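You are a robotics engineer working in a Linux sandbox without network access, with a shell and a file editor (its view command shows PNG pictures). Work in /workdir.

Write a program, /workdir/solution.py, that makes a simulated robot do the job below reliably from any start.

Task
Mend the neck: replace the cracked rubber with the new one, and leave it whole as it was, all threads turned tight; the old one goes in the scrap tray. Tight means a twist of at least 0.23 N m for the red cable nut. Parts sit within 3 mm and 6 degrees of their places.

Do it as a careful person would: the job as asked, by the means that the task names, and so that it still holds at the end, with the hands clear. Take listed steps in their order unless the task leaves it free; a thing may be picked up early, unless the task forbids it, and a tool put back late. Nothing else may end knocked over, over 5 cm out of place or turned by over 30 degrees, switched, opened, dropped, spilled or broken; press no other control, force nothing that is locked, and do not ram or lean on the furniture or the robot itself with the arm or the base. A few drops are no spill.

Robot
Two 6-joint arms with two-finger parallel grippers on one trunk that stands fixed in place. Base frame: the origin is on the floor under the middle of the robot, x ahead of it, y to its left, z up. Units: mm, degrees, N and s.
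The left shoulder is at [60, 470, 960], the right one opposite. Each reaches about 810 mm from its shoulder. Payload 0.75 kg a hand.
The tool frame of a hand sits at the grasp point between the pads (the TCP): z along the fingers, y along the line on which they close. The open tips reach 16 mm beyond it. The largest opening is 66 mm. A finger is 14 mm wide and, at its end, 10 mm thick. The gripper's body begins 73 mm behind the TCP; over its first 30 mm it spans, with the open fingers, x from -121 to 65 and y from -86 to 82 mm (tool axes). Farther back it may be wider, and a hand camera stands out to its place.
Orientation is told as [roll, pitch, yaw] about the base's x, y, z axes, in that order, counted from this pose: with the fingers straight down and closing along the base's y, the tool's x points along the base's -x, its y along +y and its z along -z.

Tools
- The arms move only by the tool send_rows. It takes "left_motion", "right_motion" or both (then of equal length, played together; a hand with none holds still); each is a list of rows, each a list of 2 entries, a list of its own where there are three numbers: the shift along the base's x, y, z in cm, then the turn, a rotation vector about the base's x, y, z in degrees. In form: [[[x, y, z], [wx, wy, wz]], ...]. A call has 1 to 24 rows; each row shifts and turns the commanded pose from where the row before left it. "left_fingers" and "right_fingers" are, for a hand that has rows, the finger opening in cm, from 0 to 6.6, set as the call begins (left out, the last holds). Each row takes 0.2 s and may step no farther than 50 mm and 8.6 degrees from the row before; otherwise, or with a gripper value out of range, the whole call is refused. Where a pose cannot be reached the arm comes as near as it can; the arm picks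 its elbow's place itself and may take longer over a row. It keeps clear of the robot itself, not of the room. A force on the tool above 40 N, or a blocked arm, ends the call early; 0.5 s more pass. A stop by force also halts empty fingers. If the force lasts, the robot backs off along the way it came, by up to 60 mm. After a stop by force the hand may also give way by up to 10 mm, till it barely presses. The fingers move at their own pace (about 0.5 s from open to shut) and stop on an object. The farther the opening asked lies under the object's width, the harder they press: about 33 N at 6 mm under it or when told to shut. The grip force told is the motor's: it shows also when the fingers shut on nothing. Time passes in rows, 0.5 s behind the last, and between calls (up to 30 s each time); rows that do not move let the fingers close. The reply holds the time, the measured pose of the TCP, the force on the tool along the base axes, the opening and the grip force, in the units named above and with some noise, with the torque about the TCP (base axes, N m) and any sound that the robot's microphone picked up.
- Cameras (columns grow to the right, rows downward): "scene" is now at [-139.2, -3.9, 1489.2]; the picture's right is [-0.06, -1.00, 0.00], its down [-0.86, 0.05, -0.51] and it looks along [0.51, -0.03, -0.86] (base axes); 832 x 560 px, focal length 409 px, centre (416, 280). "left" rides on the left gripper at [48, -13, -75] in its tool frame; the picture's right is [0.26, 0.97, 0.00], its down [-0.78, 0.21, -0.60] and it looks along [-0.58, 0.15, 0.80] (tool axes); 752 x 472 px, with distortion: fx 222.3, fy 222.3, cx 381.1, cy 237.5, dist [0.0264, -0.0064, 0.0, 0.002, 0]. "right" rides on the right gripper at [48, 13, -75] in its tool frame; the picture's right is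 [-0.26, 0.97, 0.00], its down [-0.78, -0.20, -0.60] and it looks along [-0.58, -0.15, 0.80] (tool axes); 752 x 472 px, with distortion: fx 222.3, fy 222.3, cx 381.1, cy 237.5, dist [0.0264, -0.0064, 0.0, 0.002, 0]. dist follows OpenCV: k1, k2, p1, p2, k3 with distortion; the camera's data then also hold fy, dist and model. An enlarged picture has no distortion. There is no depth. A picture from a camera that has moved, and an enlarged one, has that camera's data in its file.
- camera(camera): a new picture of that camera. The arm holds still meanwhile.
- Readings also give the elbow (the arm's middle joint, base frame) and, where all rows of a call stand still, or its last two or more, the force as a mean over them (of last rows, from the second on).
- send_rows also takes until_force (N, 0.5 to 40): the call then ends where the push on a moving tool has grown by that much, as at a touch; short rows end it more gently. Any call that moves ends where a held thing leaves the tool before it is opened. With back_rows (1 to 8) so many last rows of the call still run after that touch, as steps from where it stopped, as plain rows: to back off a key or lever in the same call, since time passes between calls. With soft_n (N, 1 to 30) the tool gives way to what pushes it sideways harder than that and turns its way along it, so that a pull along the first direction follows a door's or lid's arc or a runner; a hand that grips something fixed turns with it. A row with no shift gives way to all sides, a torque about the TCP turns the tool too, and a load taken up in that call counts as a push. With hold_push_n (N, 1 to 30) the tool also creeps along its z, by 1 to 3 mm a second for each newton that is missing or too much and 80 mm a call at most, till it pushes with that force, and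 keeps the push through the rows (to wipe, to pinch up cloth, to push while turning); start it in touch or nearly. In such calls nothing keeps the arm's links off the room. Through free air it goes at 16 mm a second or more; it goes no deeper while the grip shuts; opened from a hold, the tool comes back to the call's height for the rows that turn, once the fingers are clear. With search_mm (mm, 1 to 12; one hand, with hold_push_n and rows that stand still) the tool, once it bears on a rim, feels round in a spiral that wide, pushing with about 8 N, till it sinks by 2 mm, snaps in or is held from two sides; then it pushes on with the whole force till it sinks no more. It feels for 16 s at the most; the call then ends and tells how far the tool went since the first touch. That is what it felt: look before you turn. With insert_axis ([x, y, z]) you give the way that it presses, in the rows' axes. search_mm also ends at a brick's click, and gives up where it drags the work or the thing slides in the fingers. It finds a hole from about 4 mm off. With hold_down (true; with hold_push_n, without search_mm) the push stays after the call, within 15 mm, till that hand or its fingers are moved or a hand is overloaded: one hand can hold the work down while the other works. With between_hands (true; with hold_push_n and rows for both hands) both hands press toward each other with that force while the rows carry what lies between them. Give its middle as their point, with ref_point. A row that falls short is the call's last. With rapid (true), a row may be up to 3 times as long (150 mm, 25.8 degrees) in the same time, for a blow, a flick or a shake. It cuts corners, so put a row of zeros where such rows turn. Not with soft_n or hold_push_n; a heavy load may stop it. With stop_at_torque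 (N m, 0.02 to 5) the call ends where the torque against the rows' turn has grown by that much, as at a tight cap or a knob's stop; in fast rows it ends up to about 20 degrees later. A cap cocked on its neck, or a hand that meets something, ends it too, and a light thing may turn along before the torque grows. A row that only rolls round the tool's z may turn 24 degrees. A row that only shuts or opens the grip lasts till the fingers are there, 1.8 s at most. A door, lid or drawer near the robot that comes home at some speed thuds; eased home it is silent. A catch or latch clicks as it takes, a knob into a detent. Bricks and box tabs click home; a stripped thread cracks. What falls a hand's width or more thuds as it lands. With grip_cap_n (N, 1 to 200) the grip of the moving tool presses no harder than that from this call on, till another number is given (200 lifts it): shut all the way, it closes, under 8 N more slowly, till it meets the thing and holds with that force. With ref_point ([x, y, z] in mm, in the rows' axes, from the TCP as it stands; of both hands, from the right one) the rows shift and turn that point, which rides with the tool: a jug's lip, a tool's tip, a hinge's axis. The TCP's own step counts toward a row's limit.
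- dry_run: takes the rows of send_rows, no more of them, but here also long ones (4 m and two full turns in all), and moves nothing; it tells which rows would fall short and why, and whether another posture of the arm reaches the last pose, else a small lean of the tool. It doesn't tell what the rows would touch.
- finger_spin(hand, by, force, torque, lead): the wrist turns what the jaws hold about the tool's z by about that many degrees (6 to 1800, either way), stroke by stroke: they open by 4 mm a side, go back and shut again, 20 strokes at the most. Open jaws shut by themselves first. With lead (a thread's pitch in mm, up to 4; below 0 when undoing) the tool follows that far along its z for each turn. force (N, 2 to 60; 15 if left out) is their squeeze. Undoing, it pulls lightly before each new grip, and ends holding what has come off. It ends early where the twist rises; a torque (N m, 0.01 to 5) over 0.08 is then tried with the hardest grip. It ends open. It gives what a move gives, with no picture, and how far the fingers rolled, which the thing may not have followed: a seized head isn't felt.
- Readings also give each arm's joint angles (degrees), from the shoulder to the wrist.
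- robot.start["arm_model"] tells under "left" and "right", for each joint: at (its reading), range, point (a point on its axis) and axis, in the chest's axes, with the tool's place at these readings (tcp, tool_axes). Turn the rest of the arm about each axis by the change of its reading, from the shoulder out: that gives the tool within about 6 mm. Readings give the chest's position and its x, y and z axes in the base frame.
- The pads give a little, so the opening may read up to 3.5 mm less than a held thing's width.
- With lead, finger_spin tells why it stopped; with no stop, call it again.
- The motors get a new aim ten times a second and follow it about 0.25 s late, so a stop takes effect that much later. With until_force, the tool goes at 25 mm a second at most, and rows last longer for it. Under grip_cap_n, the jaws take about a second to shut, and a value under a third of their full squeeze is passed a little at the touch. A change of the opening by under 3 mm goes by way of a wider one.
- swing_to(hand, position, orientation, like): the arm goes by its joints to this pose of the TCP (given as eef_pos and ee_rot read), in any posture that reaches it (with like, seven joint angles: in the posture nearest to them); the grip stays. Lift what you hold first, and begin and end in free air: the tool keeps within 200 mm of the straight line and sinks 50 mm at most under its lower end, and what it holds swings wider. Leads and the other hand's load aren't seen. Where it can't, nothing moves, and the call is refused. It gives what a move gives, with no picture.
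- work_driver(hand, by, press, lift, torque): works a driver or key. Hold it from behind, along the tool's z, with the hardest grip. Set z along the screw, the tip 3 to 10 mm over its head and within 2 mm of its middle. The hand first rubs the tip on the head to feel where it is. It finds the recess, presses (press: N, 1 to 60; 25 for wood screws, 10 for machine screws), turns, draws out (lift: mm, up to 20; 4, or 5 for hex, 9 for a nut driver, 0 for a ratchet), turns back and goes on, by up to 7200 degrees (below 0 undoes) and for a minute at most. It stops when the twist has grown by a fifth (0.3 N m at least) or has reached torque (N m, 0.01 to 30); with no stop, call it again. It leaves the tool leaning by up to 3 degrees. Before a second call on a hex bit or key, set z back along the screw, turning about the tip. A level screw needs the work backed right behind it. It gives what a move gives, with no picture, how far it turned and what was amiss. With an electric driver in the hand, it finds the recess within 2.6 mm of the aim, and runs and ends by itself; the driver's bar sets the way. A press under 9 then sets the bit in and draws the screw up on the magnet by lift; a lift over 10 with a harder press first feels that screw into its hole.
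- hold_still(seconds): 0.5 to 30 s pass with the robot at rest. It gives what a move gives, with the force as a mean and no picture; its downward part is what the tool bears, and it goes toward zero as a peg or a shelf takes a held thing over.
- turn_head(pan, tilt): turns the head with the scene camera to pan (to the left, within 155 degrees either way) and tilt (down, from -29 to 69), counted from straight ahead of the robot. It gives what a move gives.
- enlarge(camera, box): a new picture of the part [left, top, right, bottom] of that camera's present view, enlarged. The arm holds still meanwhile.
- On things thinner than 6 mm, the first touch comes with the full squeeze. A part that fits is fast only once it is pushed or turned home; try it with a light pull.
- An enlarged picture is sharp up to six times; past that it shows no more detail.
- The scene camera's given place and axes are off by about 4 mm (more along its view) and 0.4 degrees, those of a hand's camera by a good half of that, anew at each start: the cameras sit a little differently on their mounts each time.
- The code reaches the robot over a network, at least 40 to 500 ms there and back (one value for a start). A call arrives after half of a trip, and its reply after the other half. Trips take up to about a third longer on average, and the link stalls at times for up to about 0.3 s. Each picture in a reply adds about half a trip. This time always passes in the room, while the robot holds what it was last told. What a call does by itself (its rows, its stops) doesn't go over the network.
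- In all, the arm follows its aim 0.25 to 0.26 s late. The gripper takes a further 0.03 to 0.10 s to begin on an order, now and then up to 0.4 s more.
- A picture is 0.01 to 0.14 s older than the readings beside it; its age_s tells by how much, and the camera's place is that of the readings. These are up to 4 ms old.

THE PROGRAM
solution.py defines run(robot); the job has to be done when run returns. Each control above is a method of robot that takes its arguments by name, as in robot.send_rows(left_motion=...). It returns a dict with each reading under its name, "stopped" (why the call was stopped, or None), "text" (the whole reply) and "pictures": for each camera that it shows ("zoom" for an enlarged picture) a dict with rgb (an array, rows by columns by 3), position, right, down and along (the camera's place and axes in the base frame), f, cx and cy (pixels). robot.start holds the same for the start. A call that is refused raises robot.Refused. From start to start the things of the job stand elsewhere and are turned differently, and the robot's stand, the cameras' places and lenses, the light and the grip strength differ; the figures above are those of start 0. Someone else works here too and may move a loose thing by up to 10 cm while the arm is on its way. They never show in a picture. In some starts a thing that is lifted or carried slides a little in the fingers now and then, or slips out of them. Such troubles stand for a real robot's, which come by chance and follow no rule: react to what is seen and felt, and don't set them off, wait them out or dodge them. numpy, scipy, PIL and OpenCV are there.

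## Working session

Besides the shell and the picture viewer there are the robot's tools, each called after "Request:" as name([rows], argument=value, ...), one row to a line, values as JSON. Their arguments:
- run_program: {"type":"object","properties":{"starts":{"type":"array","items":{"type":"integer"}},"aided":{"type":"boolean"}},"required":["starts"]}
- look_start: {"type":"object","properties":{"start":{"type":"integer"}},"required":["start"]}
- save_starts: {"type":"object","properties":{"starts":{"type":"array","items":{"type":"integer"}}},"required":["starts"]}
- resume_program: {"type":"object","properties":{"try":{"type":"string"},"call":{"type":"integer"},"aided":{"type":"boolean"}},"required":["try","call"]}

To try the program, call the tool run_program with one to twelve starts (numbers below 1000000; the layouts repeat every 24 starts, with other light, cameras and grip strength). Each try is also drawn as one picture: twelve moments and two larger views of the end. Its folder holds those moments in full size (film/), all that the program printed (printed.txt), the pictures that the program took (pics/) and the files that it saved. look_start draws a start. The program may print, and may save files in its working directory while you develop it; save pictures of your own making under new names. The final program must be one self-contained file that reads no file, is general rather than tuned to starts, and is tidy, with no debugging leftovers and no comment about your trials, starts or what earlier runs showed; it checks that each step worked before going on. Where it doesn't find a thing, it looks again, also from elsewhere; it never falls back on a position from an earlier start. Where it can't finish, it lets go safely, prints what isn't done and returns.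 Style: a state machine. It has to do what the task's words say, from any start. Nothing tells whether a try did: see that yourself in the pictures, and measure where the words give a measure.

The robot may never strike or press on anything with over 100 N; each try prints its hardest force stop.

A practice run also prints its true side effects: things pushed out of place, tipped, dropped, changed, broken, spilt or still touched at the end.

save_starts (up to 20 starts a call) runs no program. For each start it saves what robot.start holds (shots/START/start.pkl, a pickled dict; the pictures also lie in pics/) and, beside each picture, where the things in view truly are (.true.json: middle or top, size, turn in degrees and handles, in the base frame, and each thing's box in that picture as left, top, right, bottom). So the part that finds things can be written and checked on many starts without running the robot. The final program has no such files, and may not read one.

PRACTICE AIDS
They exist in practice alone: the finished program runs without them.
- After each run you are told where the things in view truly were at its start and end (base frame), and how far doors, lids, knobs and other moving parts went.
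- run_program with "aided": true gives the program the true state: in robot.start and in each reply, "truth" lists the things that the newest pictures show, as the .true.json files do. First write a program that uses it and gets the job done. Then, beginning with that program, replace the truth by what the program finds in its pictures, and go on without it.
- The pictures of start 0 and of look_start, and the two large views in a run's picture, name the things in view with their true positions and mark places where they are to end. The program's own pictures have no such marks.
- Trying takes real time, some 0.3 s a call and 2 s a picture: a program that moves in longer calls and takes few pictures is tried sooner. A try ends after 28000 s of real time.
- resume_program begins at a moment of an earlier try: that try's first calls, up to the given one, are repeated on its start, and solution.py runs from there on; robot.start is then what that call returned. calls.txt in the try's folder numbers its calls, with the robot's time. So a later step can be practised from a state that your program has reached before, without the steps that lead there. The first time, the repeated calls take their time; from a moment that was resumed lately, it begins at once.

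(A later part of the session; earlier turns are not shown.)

```bash
cd /workdir && cat src/p4.py
```

```text
# ---------------------------------------------------------------- the bench

STAND_FRONT, STAND_TOP = 200.0, 840.0
PAD_MIDDLE = 3.6
LEANS = (12, 17, 22, 28, 34, 40, 46)
BACK_LEANS = (-28, -20, -10, 0)
MOST_LEAN = 50
FLAT = 0.99
LIKELY_SCORE, SURE_SCORE = 0.2, 0.65
LIKELY_RATING, FAIR_RATING, SURE_RATING = 2.0, 2.3, 2.8

Grip = namedtuple('Grip', 'arm lean yaw')

HAND = np.vstack([box_points((-40, 40), (-86, 86), [-73, -110]), box_points((-121, 65), (-35, 35), [-73, -135]),
                  box_points((-45, 45), (-45, 45), [-160, -200, -240])])


def flat_distance(a, b):
    return np.linalg.norm((a - b)[..., :2], axis=-1)


def box_distance(points, middle, axes, half):
    outside = np.abs((points - middle) @ axes)[..., :2] - half
    return np.linalg.norm(np.maximum(outside, 0), axis=-1) + np.minimum(outside.max(-1), 0)


def opening_for(part):
    return min(2 * part.radius + 14, FULL_OPENING)


@functools.cache
def open_fingers(part):
    return np.vstack([finger_corners(opening_for(part), side, z) for side in (1, -1) for z in (TIP, 0, -20, -45)])


def resting_on(part, place):
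    """The middle of a part that stands upright on a place."""
    return place + middle_height(part) * UP


def grip_pose(grip, part, middle, rise=1.0, on_pad=PAD_MIDDLE):
    """The hand's pose that has a part's rim between the pads, the tips just above what it rests on.

    rise is the upward component of the part's axis; a part on its side is gripped just past its middle.
    """
    lean, axes = np.radians(grip.lean), grip.arm.facing(middle, grip.lean, grip.yaw)
    if abs(rise) < 0.8:
        return Pose(middle - axes @ [on_pad, 0, TIP - 6], axes)
    depth = depth_below(part, np.sign(rise))
    spare = (1.5 if depth < 5.5 else 2.5) + 5 * abs(np.sin(lean))
    return Pose(middle + spare / 2 * UP - axes @ [on_pad, 0, TIP - (depth - spare / 2) / np.cos(lean)], axes)


def upright_lean(part, axis):
    """The hand's lean at which a part stands upright that has this axis in the tool frame."""
    period = 360 if part is NUT else 180
    return (np.degrees(np.arctan2(-axis[0], -axis[2])) + 50) % period - 50


def best_of(sightings):
    """The first sure sighting, or else the best one."""
    best = Sighting(0.0, None, UP)
    for sighting in sightings:
        if sighting.rating > best.rating:
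            best = sighting
        if best.rating > SURE_RATING:
            break
    return best


class Item:
    """One single part: its level on the rod, and how it was last seen to lie if it is off the rod.

    It is astray as long as it is not known to lie flat on the mat.
    """

    def __init__(self, part, level):
        self.part, self.level = part, level
        self.middle, self.axis, self.astray = None, UP, False
        self.mistaken = []

    def lose(self):
        self.middle, self.axis, self.astray = None, UP, True


class Bench:
    """What is known of the table, and the grips and places that follow from it."""

    def __init__(self, arms, fixture, overview):
        self.arms, self.fixture, self.overview = arms, fixture, overview
        self.items = [Item(part, level) for level, part in enumerate(WHOLE_NECK)]
        self.scrap = Item(CRACKED, fixture.parts.index(CRACKED))
        self.new = self.items[self.scrap.level]
        self.tray, self.tray_in_sight, self.spoiled = None, False, []
        origin = fixture.origin
        places = grid(origin, 400, 10) + TABLE * UP
        self.lookalikes = places[spot_part(overview.without_solids(fixture.solids()), DISC, places) > 0.4, 0]
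        ys, xs = origin[1] + np.arange(-300, 301, 20), origin[0] + np.arange(60, 400, 4)
        cells = np.stack(np.broadcast_arrays(xs, ys[:, None], TABLE), -1)
        ends = np.where(overview.share(cells[:, :, None], 'mat') > 0, xs, 0).max(1)
        ends = np.array([ends[max(k - 2, 0):k + 3].max() for k in range(len(ends))])
        self.far_edge = ys, np.where(ends > 0, ends, xs[-1])
        self.look_for_tray(overview, origin, 400)
        self.new.lose()

    def loose_items(self, but=None):
        return [item for item in self.items + [self.scrap] if item.middle is not None and item is not but]

    def inside_tray(self, points):
        """How far points are within the tray's walls."""
        return -box_distance(points, *self.tray, TRAY_HALF) if self.tray else np.full(points.shape[:-1], -1e3)

    def floor(self, points):
        """The height of what a part would rest on at these points."""
        floor = np.where(self.inside_tray(points) > 0, TRAY_FLOOR, TABLE)
        floor = np.where(box_distance(points, self.fixture.origin, self.fixture.axes, 60) < 0, PLATE_TOP, floor)
        for solid in self.fixture.solids():
            floor = np.where(flat_distance(points, solid.base) < solid.radius, solid.base[2] + solid.height, floor)
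        return floor

    def distance(self, points, but=None):
        """How far points are beside or above the things that are known to stand on the table."""
        things = [(box_distance(points, self.fixture.origin, self.fixture.axes, 60), PLATE_TOP),
                  (np.abs(self.inside_tray(points) - 1) - 1, TRAY_TOP)]
        things += [(flat_distance(points, s.base) - s.radius, s.base[2] + s.height) for s in self.fixture.solids()]
        things += [(flat_distance(points, item.middle) - item.part.radius, 2 * item.middle[2] - TABLE)
                   for item in self.loose_items(but)]
        things += [(flat_distance(points, place) - 20, TABLE + 40) for place in self.lookalikes[::3]]
        return np.min([np.maximum(beside, points[..., 2] - top) for beside, top in things], 0)

    def finger_room(self, pose, item):
        return self.distance(pose.point + open_fingers(item.part) @ pose.axes.T, item).min()

    def workable(self, arm, pose, item):
        """Whether the arm reaches a pose round an item, clear of the table, the things on it and its own stand."""
        if not arm.reaches(pose):
            return False
        points = pose.point + HAND @ pose.axes.T
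        x, y, z = points.T
        stand = np.maximum(x - STAND_FRONT, z - STAND_TOP)
        wall = np.interp(y, *self.far_edge) + 0.4 * (z - TABLE) - x
        return (min(stand.min(), wall.min(), z.min() - TABLE + 4) > 12 and self.distance(points, item).min() > 12
                and self.finger_room(pose, item) > -3)

    def reaches_rod(self, grip, part):
        return grip.arm.reaches(grip_pose(grip._replace(yaw=0), part, resting_on(part, self.fixture.at(ROD_TIP - 15))))

    def scrap_place(self):
        return resting_on(CRACKED, self.tray.point + TRAY_FLOOR * UP)

    def scrap_grip(self, arm):
        """The most upright way in which that arm reaches into the tray, if any."""
        grips = (Grip(arm, lean, yaw) for lean in LEANS[:5] for yaw in (0, -20, 20, -40, 40))
        return next((grip for grip in grips
                     if self.workable(arm, grip_pose(grip, CRACKED, self.scrap_place()), self.scrap)), None)

    def delivers(self, item, arm, lean):
        """Whether an item that stands upright in that hand at that lean can go straight to where it belongs."""
        if item is self.scrap:
            way = self.scrap_grip(arm)
            return way is not None and abs(way.lean - lean) < 25
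        return -5 < lean < LEANS[2] + 4 and self.reaches_rod(Grip(arm, lean, 0), item.part)

    def grips(self, item, in_use):
        """The ways to pick up a loose item, each with its cost.

        A part that has toppled is gripped so that leaning the hand over tips it toward upright.
        """
        costs, delivers = {}, functools.cache(self.delivers)
        for grip in itertools.starmap(Grip, itertools.product(self.arms, BACK_LEANS + LEANS, range(-165, 166, 15))):
            pose = grip_pose(grip, item.part, item.middle, item.axis[2])
            axis = item.axis @ pose.axes
            if abs(axis[1]) < 0.35 and self.workable(grip.arm, pose, item):
                lean = round(upright_lean(item.part, axis))
                awkward = abs(lean - LEANS[0]) + 2 * abs(lean - np.clip(lean, LEANS[0], MOST_LEAN)) + 0.12 * abs(grip.yaw)
                unsafe = 100 * abs(axis[1]) + 6 * max(10 - self.finger_room(pose, item), 0)
                costs[grip] = awkward + unsafe + 30 * (not delivers(item, grip.arm, lean)) + 4 * (grip.arm is not in_use)
        return costs

    def free_spot(self, item, arm, lean):
        """A clear place on the mat that the arm reaches at that lean and from which the item can be delivered.

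        Gives the item's middle there and the hand's pose, or None.
        """
        part, need = item.part, item.part.radius + 22
        places = grid(self.fixture.origin, 300, 10) + TABLE * UP
        clear = self.overview.share(places + ring(np.linspace(8, need - 8, 4), 0, 16), 'mat') > 0.97
        places = places[clear & (self.overview.in_sight(places + ring([need], 0)) == 1), 0]
        for spoiled in self.spoiled:
            places = places[flat_distance(places, spoiled) > 50]
        room = np.minimum(self.distance(places, item), -self.inside_tray(places))
        places, room = resting_on(part, places[room > need]), room[room > need]
        reach = flat_distance(places, arm.chain.shoulder)
        cost = np.abs(flat_distance(places, self.fixture.origin) - 150) + 0.3 * np.maximum(reach - 520, 0) + 0.3 * room
        ways = [(price + 0.5 * abs(yaw), k, yaw) for k, price in enumerate(cost) for yaw in (0, -30, 30, -55, 55, -80, 80)]
        onward = [(hand, slant) for slant in LEANS[:3] for hand in self.arms if self.delivers(item, hand, slant)]
        for _, k, yaw in sorted(ways):
            pose = grip_pose(Grip(arm, lean, yaw), part, places[k])
            if self.workable(arm, pose, item) and any(
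                    self.workable(hand, grip_pose(Grip(hand, slant, twist), part, places[k]), item)
                    for hand, slant in onward for twist in (0, -30, 30)):
                return places[k], pose
        return None

    def grip_on_rod(self, item, in_use):
        """A grip that takes the item off the rod and on to the tray or to a free place."""
        grips = [Grip(arm, lean, 0) for lean in LEANS[:3] for arm in self.arms]
        grips = [grip for grip in grips if self.reaches_rod(grip, item.part)]
        grips.sort(key=lambda grip: grip.lean + 8 * (grip.arm is not in_use))
        direct = (grip for grip in grips if item is self.scrap and self.delivers(item, grip.arm, grip.lean))
        by_mat = (grip for grip in grips if self.free_spot(item, grip.arm, grip.lean))
        return next(itertools.chain(direct, by_mat), None)

    def look_for_tray(self, view, centre, half):
        middle, yaw, score = spot_tray(view, centre, half)
        note('tray', middle, yaw, score)
        self.tray_in_sight = score > 0.6
        if self.tray_in_sight:
            self.tray = Pose(middle, about_z(yaw))
        return self.tray_in_sight

    def candidates(self, view, item, centre, half):
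        """The likeliest middles of a loose item round a place, with their scores, leaving out what is something else."""
        part, origin = item.part, self.fixture.origin
        places = grid(centre, half, 3)[:, 0]
        places = places[(places[:, 0] > STAND_FRONT) & (places[:, 0] < np.interp(places[:, 1], *self.far_edge) + 10)]
        places[:, 2] = self.floor(places)
        taken = [(origin, np.where(places[:, 2] > FIRST_SEAT, part.radius + ROD_RADIUS, 0.6 * part.radius + DISC.radius))]
        taken += [(place, 20) for place in item.mistaken]
        taken += [(other.middle, 30) for other in self.loose_items(item) if other.part.colour in alike(part.colour)]
        taken += [(place, 40) for place in self.lookalikes if part.colour in alike('metal')]
        places = places[np.all([flat_distance(places, place) > radius for place, radius in taken], 0)]
        aloft, places = places[:, 2] > FIRST_SEAT, places[:, None]
        scores = spot_part(view.without_solids(self.fixture.solids()), part, places)
        scores[aloft] = spot_part(view, part, places[aloft])
        scores *= 1 - 0.1 * flat_distance(places[:, 0], centre) / half
        for _ in range(3):
            if scores.max(initial=0) > LIKELY_SCORE:
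                place, score = best_place(scores, places)
                note('spot', part.name, place, score)
                yield resting_on(part, place), score
                scores[flat_distance(places[:, 0], place) < 1.3 * part.radius] = 0

    def measure(self, view, item, near):
        """The sighting of a loose item at a place where it may be."""
        part, floor = item.part, self.floor(near)
        if floor <= FIRST_SEAT:
            view = view.without_solids(self.fixture.solids())
            floor = self.floor(near + ring([0.7 * part.radius], 0)).min()
        middle, share = fit_part(view, part, near, [5, 5, 2, 1, 1, 0.1], (14, 9, 5, 3, 2), self.fixture)
        note('fit', middle, share)
        if share > 0.6 and not item.astray and part is not NUT:
            return Sighting(np.inf, middle, UP)
        fits = [fit_loose(view, part, near, floor, collar_up) for collar_up in {False, part is NUT}]
        rating, loose, axis = max(fits, key=lambda fit: fit.rating)
        note('loose', loose, axis * 57, [round(float(fit.rating), 2) for fit in fits])
        axis = axis if part is NUT else axis * np.sign(axis[2])
        axis = np.sign(axis[2]) * UP if abs(axis[2]) > FLAT else axis
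        agrees = share > 0.6 and axis[2] > FLAT and np.linalg.norm(middle - loose) < 4
        return Sighting(rating, middle if agrees else loose, axis)

    def record(self, item, sighting):
        item.middle, item.axis = sighting.middle, sighting.axis
        item.astray = bool(item.axis[2] < FLAT or self.floor(item.middle) > TABLE)
```

```bash
cd /workdir && cat src/p5.py
```

```text
# ---------------------------------------------------------------- the job

TRAVEL = 945.0
PARK = np.array([250.0, 400.0, 1080.0])
WIDE = (40, 0, 720, 427)
NUT_LEVEL = len(WHOLE_NECK) - 1
NUT_TRAVEL = 7.0
STROKE = 180.0
HELD_SPREAD = EMPTY_SPREAD = [3, 3, 3, 1, 1, 1]
TWISTS = (0.33, 0.30, 0.27)
MOST_STATES, MOST_SETBACKS, MOST_OF_A_KIND = 250, 30, 6


def at_height(pose, height):
    return Pose(np.r_[pose.point[:2], height], pose.axes)


def raised(pose, by):
    return Pose(pose.point + by * UP, pose.axes)


class Job:
    """The state machine: each state does one step, checks it, and gives the next state."""

    def __init__(self, robot):
        self.robot = robot
        self.arms = [Arm(robot, 'left'), Arm(robot, 'right')]
        self.calibrated = []
        self.arm = self.main = self.item = self.hold = None
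        self.fixture = self.bench = self.head = None
        self.nut_lean, self.nut_slack = LEANS[0], 0.0
        self.threaded, self.tight, self.scrapped = True, False, False
        self.setbacks = Counter()

    # ------------------------------------------------------------ moving about

    def rise(self, arm):
        if arm.pose.point[2] < TRAVEL - 10:
            arm.move(at_height(arm.pose, TRAVEL), 90, free=False)

    def park(self, arm):
        point = PARK * [1, np.sign(arm.chain.shoulder[1]), 1]
        if np.linalg.norm(arm.pose.point - point) > 30:
            self.rise(arm)
            arm.move(Pose(point, arm.facing(point, 0)), 200)

    def travel(self, arm, pose):
        """Bring that arm's hand above a pose, over the top of the neck, with the other arm parked."""
        if self.arm not in (None, arm):
            self.park(self.arm)
        self.arm = arm
        self.rise(arm)
        if not self.hold:
            arm.anchor()
        goal = at_height(pose, max(pose.point[2], TRAVEL))
        if abs(arm.yaw(goal) - arm.yaw(arm.pose)) > 150:
            halfway = (arm.pose.point + goal.point) / 2
            arm.move(Pose(halfway, arm.facing(halfway, LEANS[0], (arm.yaw(goal) + arm.yaw(arm.pose)) / 2)), 160)
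        arm.move(goal, 160)

    def holding(self):
        return self.hold is not None and abs(self.arm.opening - (2 * self.item.part.radius - 1.5)) < 4.5

    def held_lean(self):
        return upright_lean(self.item.part, self.hold.axes)

    def held_pose(self):
        """The held part's middle and frame: z along its axis, y along the fingers' closing."""
        pose = self.arm.pose
        axis = pose.axes @ self.hold.axes
        forward = unit(np.cross(pose.axes[:, 1], axis))
        return Pose(pose.point + pose.axes @ self.hold.point, np.c_[forward, np.cross(axis, forward), axis])

    def held_solids(self):
        held = self.held_pose()
        return solids_of(self.item.part, held.point, held.axes[:, 2])

    def record_hold(self, pose, middle, axis):
        """Keep the held part's middle and axis in the tool frame."""
        self.hold = Pose((middle - pose.point) @ pose.axes, axis @ pose.axes)

    def carrying_to(self, middle, axes):
        """The hand's pose, near to axes, in which the held part stands upright there."""
        axes = turn(np.cross(axes @ self.hold.axes, UP)) @ axes
        axes = self.arm.eased(Pose(middle - axes @ self.hold.point, axes)).axes
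        return Pose(middle - axes @ self.hold.point, axes)

    def resting_at(self, place, floor, axes):
        """The hand's pose in which the held part is over place, and it or a fingertip just reaches the floor."""
        middle = axes @ self.hold.point
        underside = middle[2] - depth_below(self.item.part, (axes @ self.hold.axes)[2])
        tips = (finger_corners(self.arm.opening, 1, TIP) @ axes[2]).min()
        return Pose(np.r_[place[:2] - middle[:2], floor - min(underside, tips - 0.5)], axes)

    def pick(self, grip, middle, axis):
        """Come down round the item from just above it, and grip it; the pads centre and square it."""
        arm, part = self.arm, self.item.part
        pose = grip_pose(grip, part, middle, axis[2])
        arm.settle(raised(pose, depth_below(part, axis[2]) + depth_below(part, -axis[2]) + 3), 1.8, 90)
        arm.move(pose, 40)
        miss = gap(arm.pose, pose)[0]
        if miss[2] < -6:
            raise Setback(f'the fingers met something beside the {part.name}')
        if np.linalg.norm(miss) > 2:
            arm.move(pose, 40)
        arm.fingers(0)
        self.record_hold(arm.pose, middle, axis)
        lean = np.radians(self.held_lean())
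        self.hold = Pose(self.hold.point * [1, 0, 1], -np.array([np.sin(lean), 0, np.cos(lean)]))
        note('pick', part.name, self.hold.point, self.held_lean(), arm.opening)
        if not self.holding():
            raise Setback(f'the fingers did not get the {part.name}')

    def lift(self):
        self.arm.move(at_height(self.arm.pose, TRAVEL), 70, free=False)
        if not self.holding():
            raise Setback(f'the {self.item.part.name} slipped out')

    def lower(self, pose, speed=40):
        """Set the held part down with a light push; tells how far short it came."""
        self.arm.move(raised(pose, -2.0), speed, free=False)
        return self.arm.pose.point[2] - pose.point[2]

    def release(self, spare=14):
        self.arm.fingers(min(2 * self.item.part.radius + spare, FULL_OPENING))
        self.hold = None

    # ------------------------------------------------------------ looking

    def new_overview(self):
        for arm in self.arms:
            self.park(arm)
        bench = self.bench
        bench.overview = self.head.look_round(self.fixture.origin)
        bench.look_for_tray(bench.overview, self.fixture.origin, 400)
        return bench.overview

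    def views_all_round(self):
        """Cameras with their views of the table: the head's, then those of the hands on all sides of the neck."""
        yield self.head, self.new_overview()
        origin = self.fixture.origin
        for side in (400, -400):
            yield self.head, self.head.look_round(origin + [0, side, 0])
        for arm in sorted(self.arms, key=lambda arm: arm is not self.main):
            away = unit((origin - arm.chain.shoulder) * [1, 1, 0])
            for side in (0, 130, -130):
                point = origin + side * np.cross(UP, away) + 1000 * UP
                point -= away * max(flat_distance(point, arm.chain.shoulder) - 560, 0)
                self.travel(arm, Pose(point, arm.facing(point, 12)))
                yield arm, arm.look(WIDE)

    def sightings(self, camera, view, centre, half):
        """The item at hand as measured in enlarged pictures of its likeliest places in a camera's view."""
        for place, _ in self.bench.candidates(view, self.item, centre, half):
            yield self.bench.measure(camera.look_at(place), self.item, place)

    def sight_neck(self, arm, first=False):
        """Find the hand's true pose from a picture of the fixture."""
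        view, pivot = arm.look(), arm.pose.point
        spread, reaches = HELD_SPREAD if self.hold else EMPTY_SPREAD, (12, 8, 5, 3, 2)
        if first:
            place, score = spot_neck(view, self.fixture.origin, 50)
            if score > 0.5:
                view = view.placed(view.eye + self.fixture.origin - place, view.axes)
            pivot, spread, reaches = self.fixture.place(NUT_LEVEL), [6, 6, 8, 3, 3, 3], (30, 24, 18, 12, 8, 5, 3, 2)
        masked = view.without_solids(self.held_solids(), 14) if self.hold else view
        moved, share = register(masked, fixture_outline(self.fixture), pivot, spread, reaches)
        note('neck', share)
        if share < 0.5:
            raise Setback('the neck does not look as it should')
        arm.adopt(moved)
        note('  shift', arm.shift, 'change', moved.eye - view.eye, 'offsets', np.degrees(arm.offsets))
        return view.placed(moved.eye, moved.axes)

    def hover(self, arm, opening, lean=LEANS[0], yaw=0):
        """Bring the empty hand above the neck; gives its view from there."""
        self.travel(arm, Pose(self.fixture.origin, arm.facing(self.fixture.origin, lean, yaw)))
        arm.fingers(opening)
        return self.sight_neck(arm)

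    def top_part_offset(self, view):
        """How far the uppermost part on the rod is from its place, or None if it is not seen there."""
        level = len(self.fixture.parts) - 1
        part, below = self.fixture.parts[level], copy.copy(self.fixture)
        below.parts = self.fixture.parts[:level]
        place = self.nut_place() if part is NUT else self.fixture.place(level)
        middle, share = fit_part(view, part, place, [1, 1, 5, 2, 2, 0.1], (12, 8, 5, 3, 2), below)
        top = self.fixture.at(middle[2] - middle_height(part)) + top_face(part)
        note('top', part.name, middle - place, share, view.share(top, part.colour))
        return middle - place if share > 0.5 and view.share(top, part.colour) > 0.6 else None

    def sight_held(self, view):
        """Measure how the part lies in the fingers."""
        held = self.held_pose()
        middle, axis, strength = fit_held(view, self.item.part, *held)
        note('held', self.item.part.name, (middle - held.point) @ held.axes, axis @ held.axes * 57, strength)
        if strength > 1.5:
            self.record_hold(self.arm.pose, middle, axis)
        return strength > 1.5

    def look_closely(self, grip):
        """Bring the open hand above the loose item as for that grip, and measure how the item lies."""
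        arm, item, was = grip.arm, self.item, self.item.middle
        pose = grip_pose(grip, item.part, was, item.axis[2])
        self.travel(arm, pose)
        arm.fingers(opening_for(item.part))
        arm.move(raised(pose, 50), 130)
        seen = self.bench.measure(arm.look_at(was), item, was)
        if seen.rating < SURE_RATING:
            seen = best_of(itertools.chain([seen], self.sightings(arm, arm.look(WIDE), was, 120)))
        if seen.rating < FAIR_RATING:
            item.mistaken.append(was)
            item.lose()
            raise Setback(f'the {item.part.name} is not where it was seen')
        self.bench.record(item, seen)

    # ------------------------------------------------------------ the nut

    def nut_place(self):
        return self.fixture.place(NUT_LEVEL) + self.nut_slack * UP

    def nut_pose(self, roll=0.0):
        """The pose that has the nut on the last joint's axis, turned anticlockwise by roll."""
        pose = grip_pose(Grip(self.main, self.nut_lean, 0), NUT, self.nut_place(), on_pad=0)
        return Pose(pose.point, pose.axes @ about_z(-roll))

    def nut_roll(self):
        return self.arm.yaw(self.arm.pose)

    def least_nut_lean(self):
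        top = self.fixture.place(NUT_LEVEL) + (NUT_TRAVEL + 5) * UP
        poses = ((lean, grip_pose(Grip(self.main, lean, 0), NUT, top, on_pad=0)) for lean in range(LEANS[0]))
        return next((lean for lean, pose in poses if self.main.spare_reach(pose) > SPARE_REACH), LEANS[0])

    def reach_for_nut(self):
        """Bring the open fingers round the nut on the rod."""
        self.item = self.bench.items[NUT_LEVEL]
        offset = self.top_part_offset(self.hover(self.main, opening_for(NUT)))
        if offset is None:
            raise Setback('the nut is not on the rod')
        self.nut_slack += offset[2]
        self.arm.settle(raised(self.nut_pose(), NUT.height + 3), 2, 60)
        self.arm.settle(self.nut_pose(), 1.5, 40)

    def regrip_nut(self, roll):
        arm, start = self.arm, self.nut_roll()
        arm.fingers(opening_for(NUT))
        arm.follow([self.nut_pose(angle) for angle in np.linspace(start, roll, int(abs(roll - start) / 23) + 2)[1:]],
                   rapid=True)
        if np.linalg.norm(self.nut_pose().point - arm.pose.point) > 3:
            arm.settle(self.nut_pose(roll), 1.5, 40)
        arm.fingers(0)
        if abs(arm.opening - 2 * NUT.radius + 1.5) > 4:
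            raise Setback('the fingers did not get the nut')

    def turn_nut(self, degrees, pace=23, twist=0.4):
        """Turn the gripped nut, and reckon how far it has gone on its thread. Tells whether it holds that twist."""
        start = self.nut_roll()
        stalled = self.arm.roll(degrees, pace, twist)
        self.nut_slack = float(np.clip(self.nut_slack + PITCH * (self.nut_roll() - start) / 360, -0.5, NUT_TRAVEL))
        note('turn', self.nut_roll() - start, self.nut_slack, self.arm.pose.point - self.nut_pose().point, self.arm.torque[2], stalled)
        return stalled

    def nut_comes_off(self):
        """Pull lightly: a loose nut is taken along, else the hand comes back."""
        start = self.arm.pose
        for height in (11, 24):
            self.arm.move(raised(start, height), 40, free=False)
            note('pull', self.arm.pose.point - start.point)
            if self.arm.pose.point[2] < start.point[2] + height - 6:
                self.arm.move(start, 40, free=False)
                return False
        self.nut_slack = NUT_TRAVEL
        self.record_hold(start, self.nut_place(), UP)
        self.fixture.parts.pop()
        return True

    # ------------------------------------------------------------ the states

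    def survey(self):
        """Find the neck, its cracked rubber, the tray and the new rubber with the head's camera."""
        for arm in self.arms:
            self.park(arm)
        for pan, tilt in ((0, 50), (25, 50), (-25, 50), (0, 35)):
            self.head = Head(self.robot, pan, tilt)
            place, score = spot_neck(self.head.whole, [480, 0], 400)
            if score > 0.6:
                break
        else:
            raise Setback('the neck is not in sight')
        view = self.head.look_round(place)
        place = spot_neck(view, place, 30)[0]
        yaw = plate_yaw(view, place)
        for freedom in (3, 0.3):
            fixture = Fixture(place, yaw, WHOLE_NECK)
            moved, share = register(view, fixture_outline(fixture), fixture.at(830),
                                    [8, 8, 8, 0.3, 0.3, freedom], (10, 6, 3, 2))
            yaw -= np.degrees(turn_vector(moved.axes.T @ view.axes)[2])
        toward = unit((moved.eye - place) * [1, 1, 0])
        wall = np.array([RUBBER.radius * about_z(a) @ toward + z * UP for z in (2, 4, 6) for a in range(-50, 51, 10)])
        brown = {level: moved.share(fixture.at(seat(level)) + wall, 'brown')
                 for level, part in enumerate(WHOLE_NECK) if part is RUBBER}
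        level = max(brown, key=brown.get)
        note('survey', place, yaw, share, brown[level])
        if share < 0.5 or brown[level] < 0.3:
            raise Setback('the cracked rubber cannot be made out')
        fixture.parts[level] = CRACKED
        self.head.adopt(moved)
        self.fixture, self.bench = fixture, Bench(self.arms, fixture, moved)
        self.main = min(self.arms, key=lambda arm: flat_distance(arm.chain.shoulder, place))
        self.item = self.bench.new
        self.spot_new(moved)
        return self.calibrate

    def spot_new(self, view):
        new = self.bench.new
        if new.astray:
            middle, score = next(self.bench.candidates(view, new, self.fixture.origin, 300), (None, 0))
            if score > SURE_SCORE:
                new.middle, new.astray = middle, False

    def calibrate(self):
        """Let each hand find its camera's mounting and its true pose, the main arm last."""
        for arm in sorted(self.arms, key=lambda arm: arm is self.main):
            if arm in self.calibrated:
                continue
            away = (self.fixture.origin - arm.chain.shoulder) * [1, 1, 0]
            back = max(np.linalg.norm(away) - 580, 0) + 15 * (self.setbacks.total() % 3)
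            point = self.fixture.at(980) - back * unit(away)
            arm.fingers(FULL_OPENING)
            self.travel(arm, Pose(point, arm.facing(point, 12)))
            if not arm.calibrate():
                raise Setback('the fingers cannot be made out')
            self.spot_new(self.sight_neck(arm, first=True))
            self.calibrated.append(arm)
        self.nut_lean = self.least_nut_lean()
        note('nut lean', self.nut_lean)
        return self.plan

    def due(self, item):
        """Whether it is this item's turn to go to where it belongs."""
        return item is self.bench.scrap or (self.scrapped and item.level == len(self.fixture.parts))

    def plan(self):
        bench, on_rod = self.bench, self.fixture.parts
        if not bench.tray_in_sight and not self.scrapped:
            return self.search_tray
        for item in bench.items + [bench.scrap]:
            if item.astray:
                self.item = item
                return self.fetch
        if CRACKED in on_rod:
            self.item = bench.scrap if on_rod[-1] is CRACKED else bench.items[len(on_rod) - 1]
            return self.undo_nut if on_rod[-1] is NUT else self.take_off
        if not self.scrapped or len(on_rod) < len(WHOLE_NECK):
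            self.item = bench.items[len(on_rod)] if self.scrapped else bench.scrap
            return self.fetch
        return self.check if self.tight else self.tighten

    def undo_nut(self):
        self.reach_for_nut()
        for _ in range(20):
            self.regrip_nut(-STROKE / 2)
            self.turn_nut(STROKE)
            if self.nut_slack > NUT_TRAVEL - 0.3 and self.nut_comes_off():
                return self.carry
        raise Setback('the nut does not come off')

    def take_off(self):
        item, part = self.item, self.item.part
        grip = self.bench.grip_on_rod(item, self.arm)
        if grip is None:
            raise Setback(f'there is no free place for the {part.name}')
        offset = self.top_part_offset(self.hover(grip.arm, opening_for(part), grip.lean))
        if offset is None:
            raise Setback(f'the {part.name} is not on top of the neck')
        self.pick(grip, self.fixture.place(item.level) + offset * [1, 1, 0], UP)
        self.fixture.parts.pop()
        self.lift()
        return self.carry

    def carry(self):
        """Choose where the held item goes next."""
        if not self.due(self.item) or not self.bench.delivers(self.item, self.arm, self.held_lean()):
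            return self.lay_down
        return self.drop_in_tray if self.item is self.bench.scrap else self.put_on

    def lay_down(self):
        """Put the held item on a free place of the mat, as upright as the hand can turn it."""
        arm, item, part, lean = self.arm, self.item, self.item.part, self.held_lean()
        leans = np.clip(lean, 0, MOST_LEAN), np.clip(lean, LEANS[1], LEANS[-2])
        spot, pose = next(filter(None, (self.bench.free_spot(item, arm, slant) for slant in leans)), (None, None))
        if spot is None:
            raise Setback('there is no free place on the mat')
        self.travel(arm, pose)
        view = arm.look()
        seen = 0 < lean + 5 < LEANS[-1] and self.sight_held(view)
        floor = spot + ring(np.linspace(8, part.radius + 8, 3), -middle_height(part), 16)
        view = view.without_solids(self.held_solids(), 8)
        note('lay', part.name, spot, arm.side, lean, arm.yaw(pose), view.share(floor, 'mat'), view.in_sight(floor))
        if view.share(floor, 'mat') < 0.9 and view.in_sight(floor) > 0.5:
            self.bench.spoiled.append(spot)
            raise Setback('something lies in that place')
        pose = self.resting_at(spot, TABLE, pose.axes)
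        arm.move(raised(pose, 12), 110)
        if self.lower(pose) > 7:
            self.bench.spoiled.append(spot)
            raise Setback(f'the {part.name} met something')
        held = self.held_pose()
        item.middle, item.axis = np.r_[held.point[:2], spot[2]], UP
        item.astray = not seen or held.axes[2, 2] < 0.95
        self.release()
        self.rise(arm)
        return self.plan

    def drop_in_tray(self):
        arm, bench = self.arm, self.bench
        for _ in range(3):
            grip, was = bench.scrap_grip(arm), bench.scrap_place()
            if grip is None:
                return self.lay_down
            self.travel(arm, grip_pose(grip, CRACKED, was))
            view = arm.look(WIDE).without_solids(self.held_solids() + self.fixture.solids(), 8)
            if not bench.look_for_tray(view, was, 200):
                return self.lay_down
            if flat_distance(bench.scrap_place(), was) < 15:
                break
        place = bench.scrap_place()
        pose = self.resting_at(place, TRAY_FLOOR, grip_pose(grip, CRACKED, place).axes)
        arm.settle(raised(pose, 32), 3, 110)
        if self.lower(raised(pose, 2)) > 9:
            raise Setback('the cracked rubber met the rim of the tray')
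        self.release(8)
        bench.scrap.middle, self.scrapped = place, True
        self.rise(arm)
        return self.plan

    def fetch(self):
        """Look at a loose item till the hand stands over it as it is to grip it, and pick it up."""
        item, grip, was = self.item, None, None
        if item.middle is None:
            return self.search
        for _ in range(6):
            costs = self.bench.grips(item, self.arm)
            if not costs:
                item.mistaken.append(item.middle)
                item.lose()
                raise Setback(f'the {item.part.name} is out of reach')
            best = min(costs, key=costs.get)
            if grip in costs and costs[grip] < costs[best] + 15 and flat_distance(item.middle, was) < 20:
                self.pick(grip, item.middle, item.axis)
                self.lift()
                item.middle, item.axis, item.astray, item.mistaken = None, UP, False, []
                return self.carry
            grip, was = best, item.middle
            note('fetch', item.part.name, was, item.axis * 57, grip.arm.side, grip[1:], costs[grip])
            self.look_closely(grip)
            if not item.astray and not self.due(item):
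                return self.plan
        raise Setback(f'the {item.part.name} does not lie still')

    def search(self):
        item, bench = self.item, self.bench
        seen = best_of(sighting for camera, view in self.views_all_round()
                       for sighting in self.sightings(camera, view, self.fixture.origin, 700))
        if seen.rating < LIKELY_RATING:
            item.mistaken.clear()
            raise Setback(f'the {item.part.name} is nowhere to be seen')
        item.middle, item.axis = seen.middle, seen.axis if seen.rating > FAIR_RATING else UP
        if item is bench.scrap and bench.inside_tray(item.middle) > 15:
            item.astray, self.scrapped = False, True
        return self.plan

    def search_tray(self):
        if not any(self.bench.look_for_tray(view, self.fixture.origin, 400) for _, view in self.views_all_round()):
            raise Setback('the scrap tray is nowhere to be seen')
        return self.plan

    def put_on(self):
        """Thread the held item onto the rod, set it down and see that it sits there."""
        arm, part, rod = self.arm, self.item.part, self.fixture
        place = rod.place(self.item.level)
        if part is NUT:
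            self.nut_slack, self.threaded = NUT_TRAVEL, False
            place = self.nut_place()
        lean = self.held_lean()
        axes, over_tip = arm.facing(rod.origin, lean), resting_on(part, rod.at(ROD_TIP + 3))
        self.travel(arm, Pose(rod.origin, arm.facing(rod.origin, max(lean, LEANS[0]))))
        seen = self.sight_held(self.sight_neck(arm))
        above = self.carrying_to(over_tip, axes)
        slid = np.linalg.norm(above.point - grip_pose(Grip(arm, lean, 0), part, over_tip).point)
        tipped, leaning = (np.degrees(np.arccos(min((a @ self.hold.axes)[2], 1))) for a in (axes, above.axes))
        if not seen or slid > 7 or tipped > 12 or leaning > 3:
            note('bad hold', seen, slid, tipped, leaning)
            return self.lay_down
        arm.settle(above, 1.5, 60)
        entered = self.carrying_to(rod.at(max(over_tip[2] - 16, place[2] - 4)), axes)
        for radius in (2.2, 3.5):
            arm.wriggle(entered, radius)
            depth = ROD_TIP - self.held_pose().point[2] + middle_height(part)
            note('wriggle', part.name, depth, arm.pose.point - entered.point)
            if depth > (3.5 if part is NUT else 6):
                break
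        else:
            raise Setback(f'the {part.name} missed the rod')
        if part is not NUT and self.lower(self.carrying_to(place, axes), 50) > 6:
            raise Setback(f'the {part.name} stuck on the rod')
        self.release()
        rod.parts.append(part)
        offset = self.top_part_offset(self.hover(arm, opening_for(part), max(lean, LEANS[0])))
        if offset is None or abs(offset[2]) > 3:
            raise Setback(f'the {part.name} does not sit in its place')
        return self.plan

    def tighten(self):
        """Turn the nut down till a quick stroke and then a slow one are both stopped by the twist."""
        self.reach_for_nut()
        twist = TWISTS[min(self.setbacks['tighten', self.item], len(TWISTS) - 1)]
        stalled = False
        for stroke in range(int(self.nut_slack / PITCH * 360 / STROKE) + 8):
            self.regrip_nut(STROKE / 2)
            if stalled and self.turn_nut(-60, 3, twist):
                self.tight = True
                self.release()
                self.rise(self.arm)
                return self.plan
            if not self.threaded:
                self.arm.move(raised(self.arm.pose, -3), 30, free=False)
            stalled = self.turn_nut(-STROKE / 2 - self.nut_roll(), twist=twist)
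            if not self.threaded and stroke == 2:
                if self.nut_comes_off():
                    raise Setback('the thread has not taken')
                self.threaded = True
        raise Setback('the nut does not get tight')

    def check(self):
        self.nut_slack = 0.0
        offset = self.top_part_offset(self.hover(self.main, opening_for(NUT)))
        if offset is None or abs(offset[2]) > 2.5:
            self.tight = False
            raise Setback('the nut does not sit in its place')
        view = self.new_overview()
        places = grid(self.bench.tray.point, 35, 3) + TRAY_FLOOR * UP
        score = view.share(places + top_face(CRACKED), 'brown').max()
        note('scrap', score)
        if score < 0.5:
            self.scrapped = False
            self.bench.scrap.lose()
            raise Setback('the cracked rubber is not in the tray')
        print('The neck is mended and the cracked rubber lies in the scrap tray.')
        return None

    def recover(self):
        """Get the hand clear after a setback."""
        if self.fixture is None:
            return self.survey
        if len(self.calibrated) < len(self.arms):
            return self.calibrate
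        if self.holding():
            self.lift()
            self.item.middle, self.item.axis, self.item.astray = None, UP, False
            return self.carry
        if self.hold:
            self.item.lose()
        self.release()
        self.rise(self.arm)
        return self.take_stock

    def take_stock(self):
        """Find out whether the item at hand is on the rod: a part that was lost may have fallen onto it."""
        item, fixture = self.item, self.fixture
        if item.middle is not None or len(fixture.parts) - item.level not in (0, 1):
            return self.plan
        below = fixture.parts[:item.level]
        fixture.parts, item.astray = below + [item.part], False
        with contextlib.suppress(Setback):
            view = self.hover(self.main, FULL_OPENING, yaw=(0, 25, -25)[self.setbacks.total() % 3])
            if self.top_part_offset(view) is not None:
                return self.plan
        fixture.parts = below
        item.lose()
        return self.plan

    def give_up(self):
        """Let go safely and tell what is not done."""
        with contextlib.suppress(Setback, self.robot.Refused):
            if self.holding():
                self.lay_down()
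        with contextlib.suppress(Setback, self.robot.Refused):
            if self.holding():
                self.arm.move(at_height(self.arm.pose, TABLE + TIP), 25, free=False, until_force=12)
        for arm in sorted(self.arms, key=lambda arm: arm is not self.arm):
            with contextlib.suppress(Setback, self.robot.Refused):
                arm.fingers(FULL_OPENING)
                self.park(arm)
        parts = self.fixture.parts if self.fixture else [CRACKED]
        undone = [text for text, done in (('the cracked rubber is not in the scrap tray', self.scrapped),
                                          ('the neck is not whole with the new rubber', parts == WHOLE_NECK),
                                          ('the nut is not tight', self.tight)) if not done]
        print('Not done:', '; '.join(undone) or 'the result could not be checked')
        return None

    def after_setback(self, state, trouble):
        print(f'Setback in {state.__name__}: {trouble}')
        step = state.__name__, self.item
        self.setbacks[step] += 1
        hopeless = self.setbacks[step] >= MOST_OF_A_KIND or self.setbacks.total() >= MOST_SETBACKS
        return self.give_up if hopeless else self.recover


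def note(*words):
    print(*[round(float(w), 2) if isinstance(w, float) else w for w in words])


def run(robot):
    job = Job(robot)
    state = job.survey
    for _ in range(MOST_STATES):
        note('==', state.__name__)
        try:
            state = state()
        except (Setback, robot.Refused) as trouble:
            state = job.after_setback(state, trouble)
        if state is None:
            return
    job.give_up()
```

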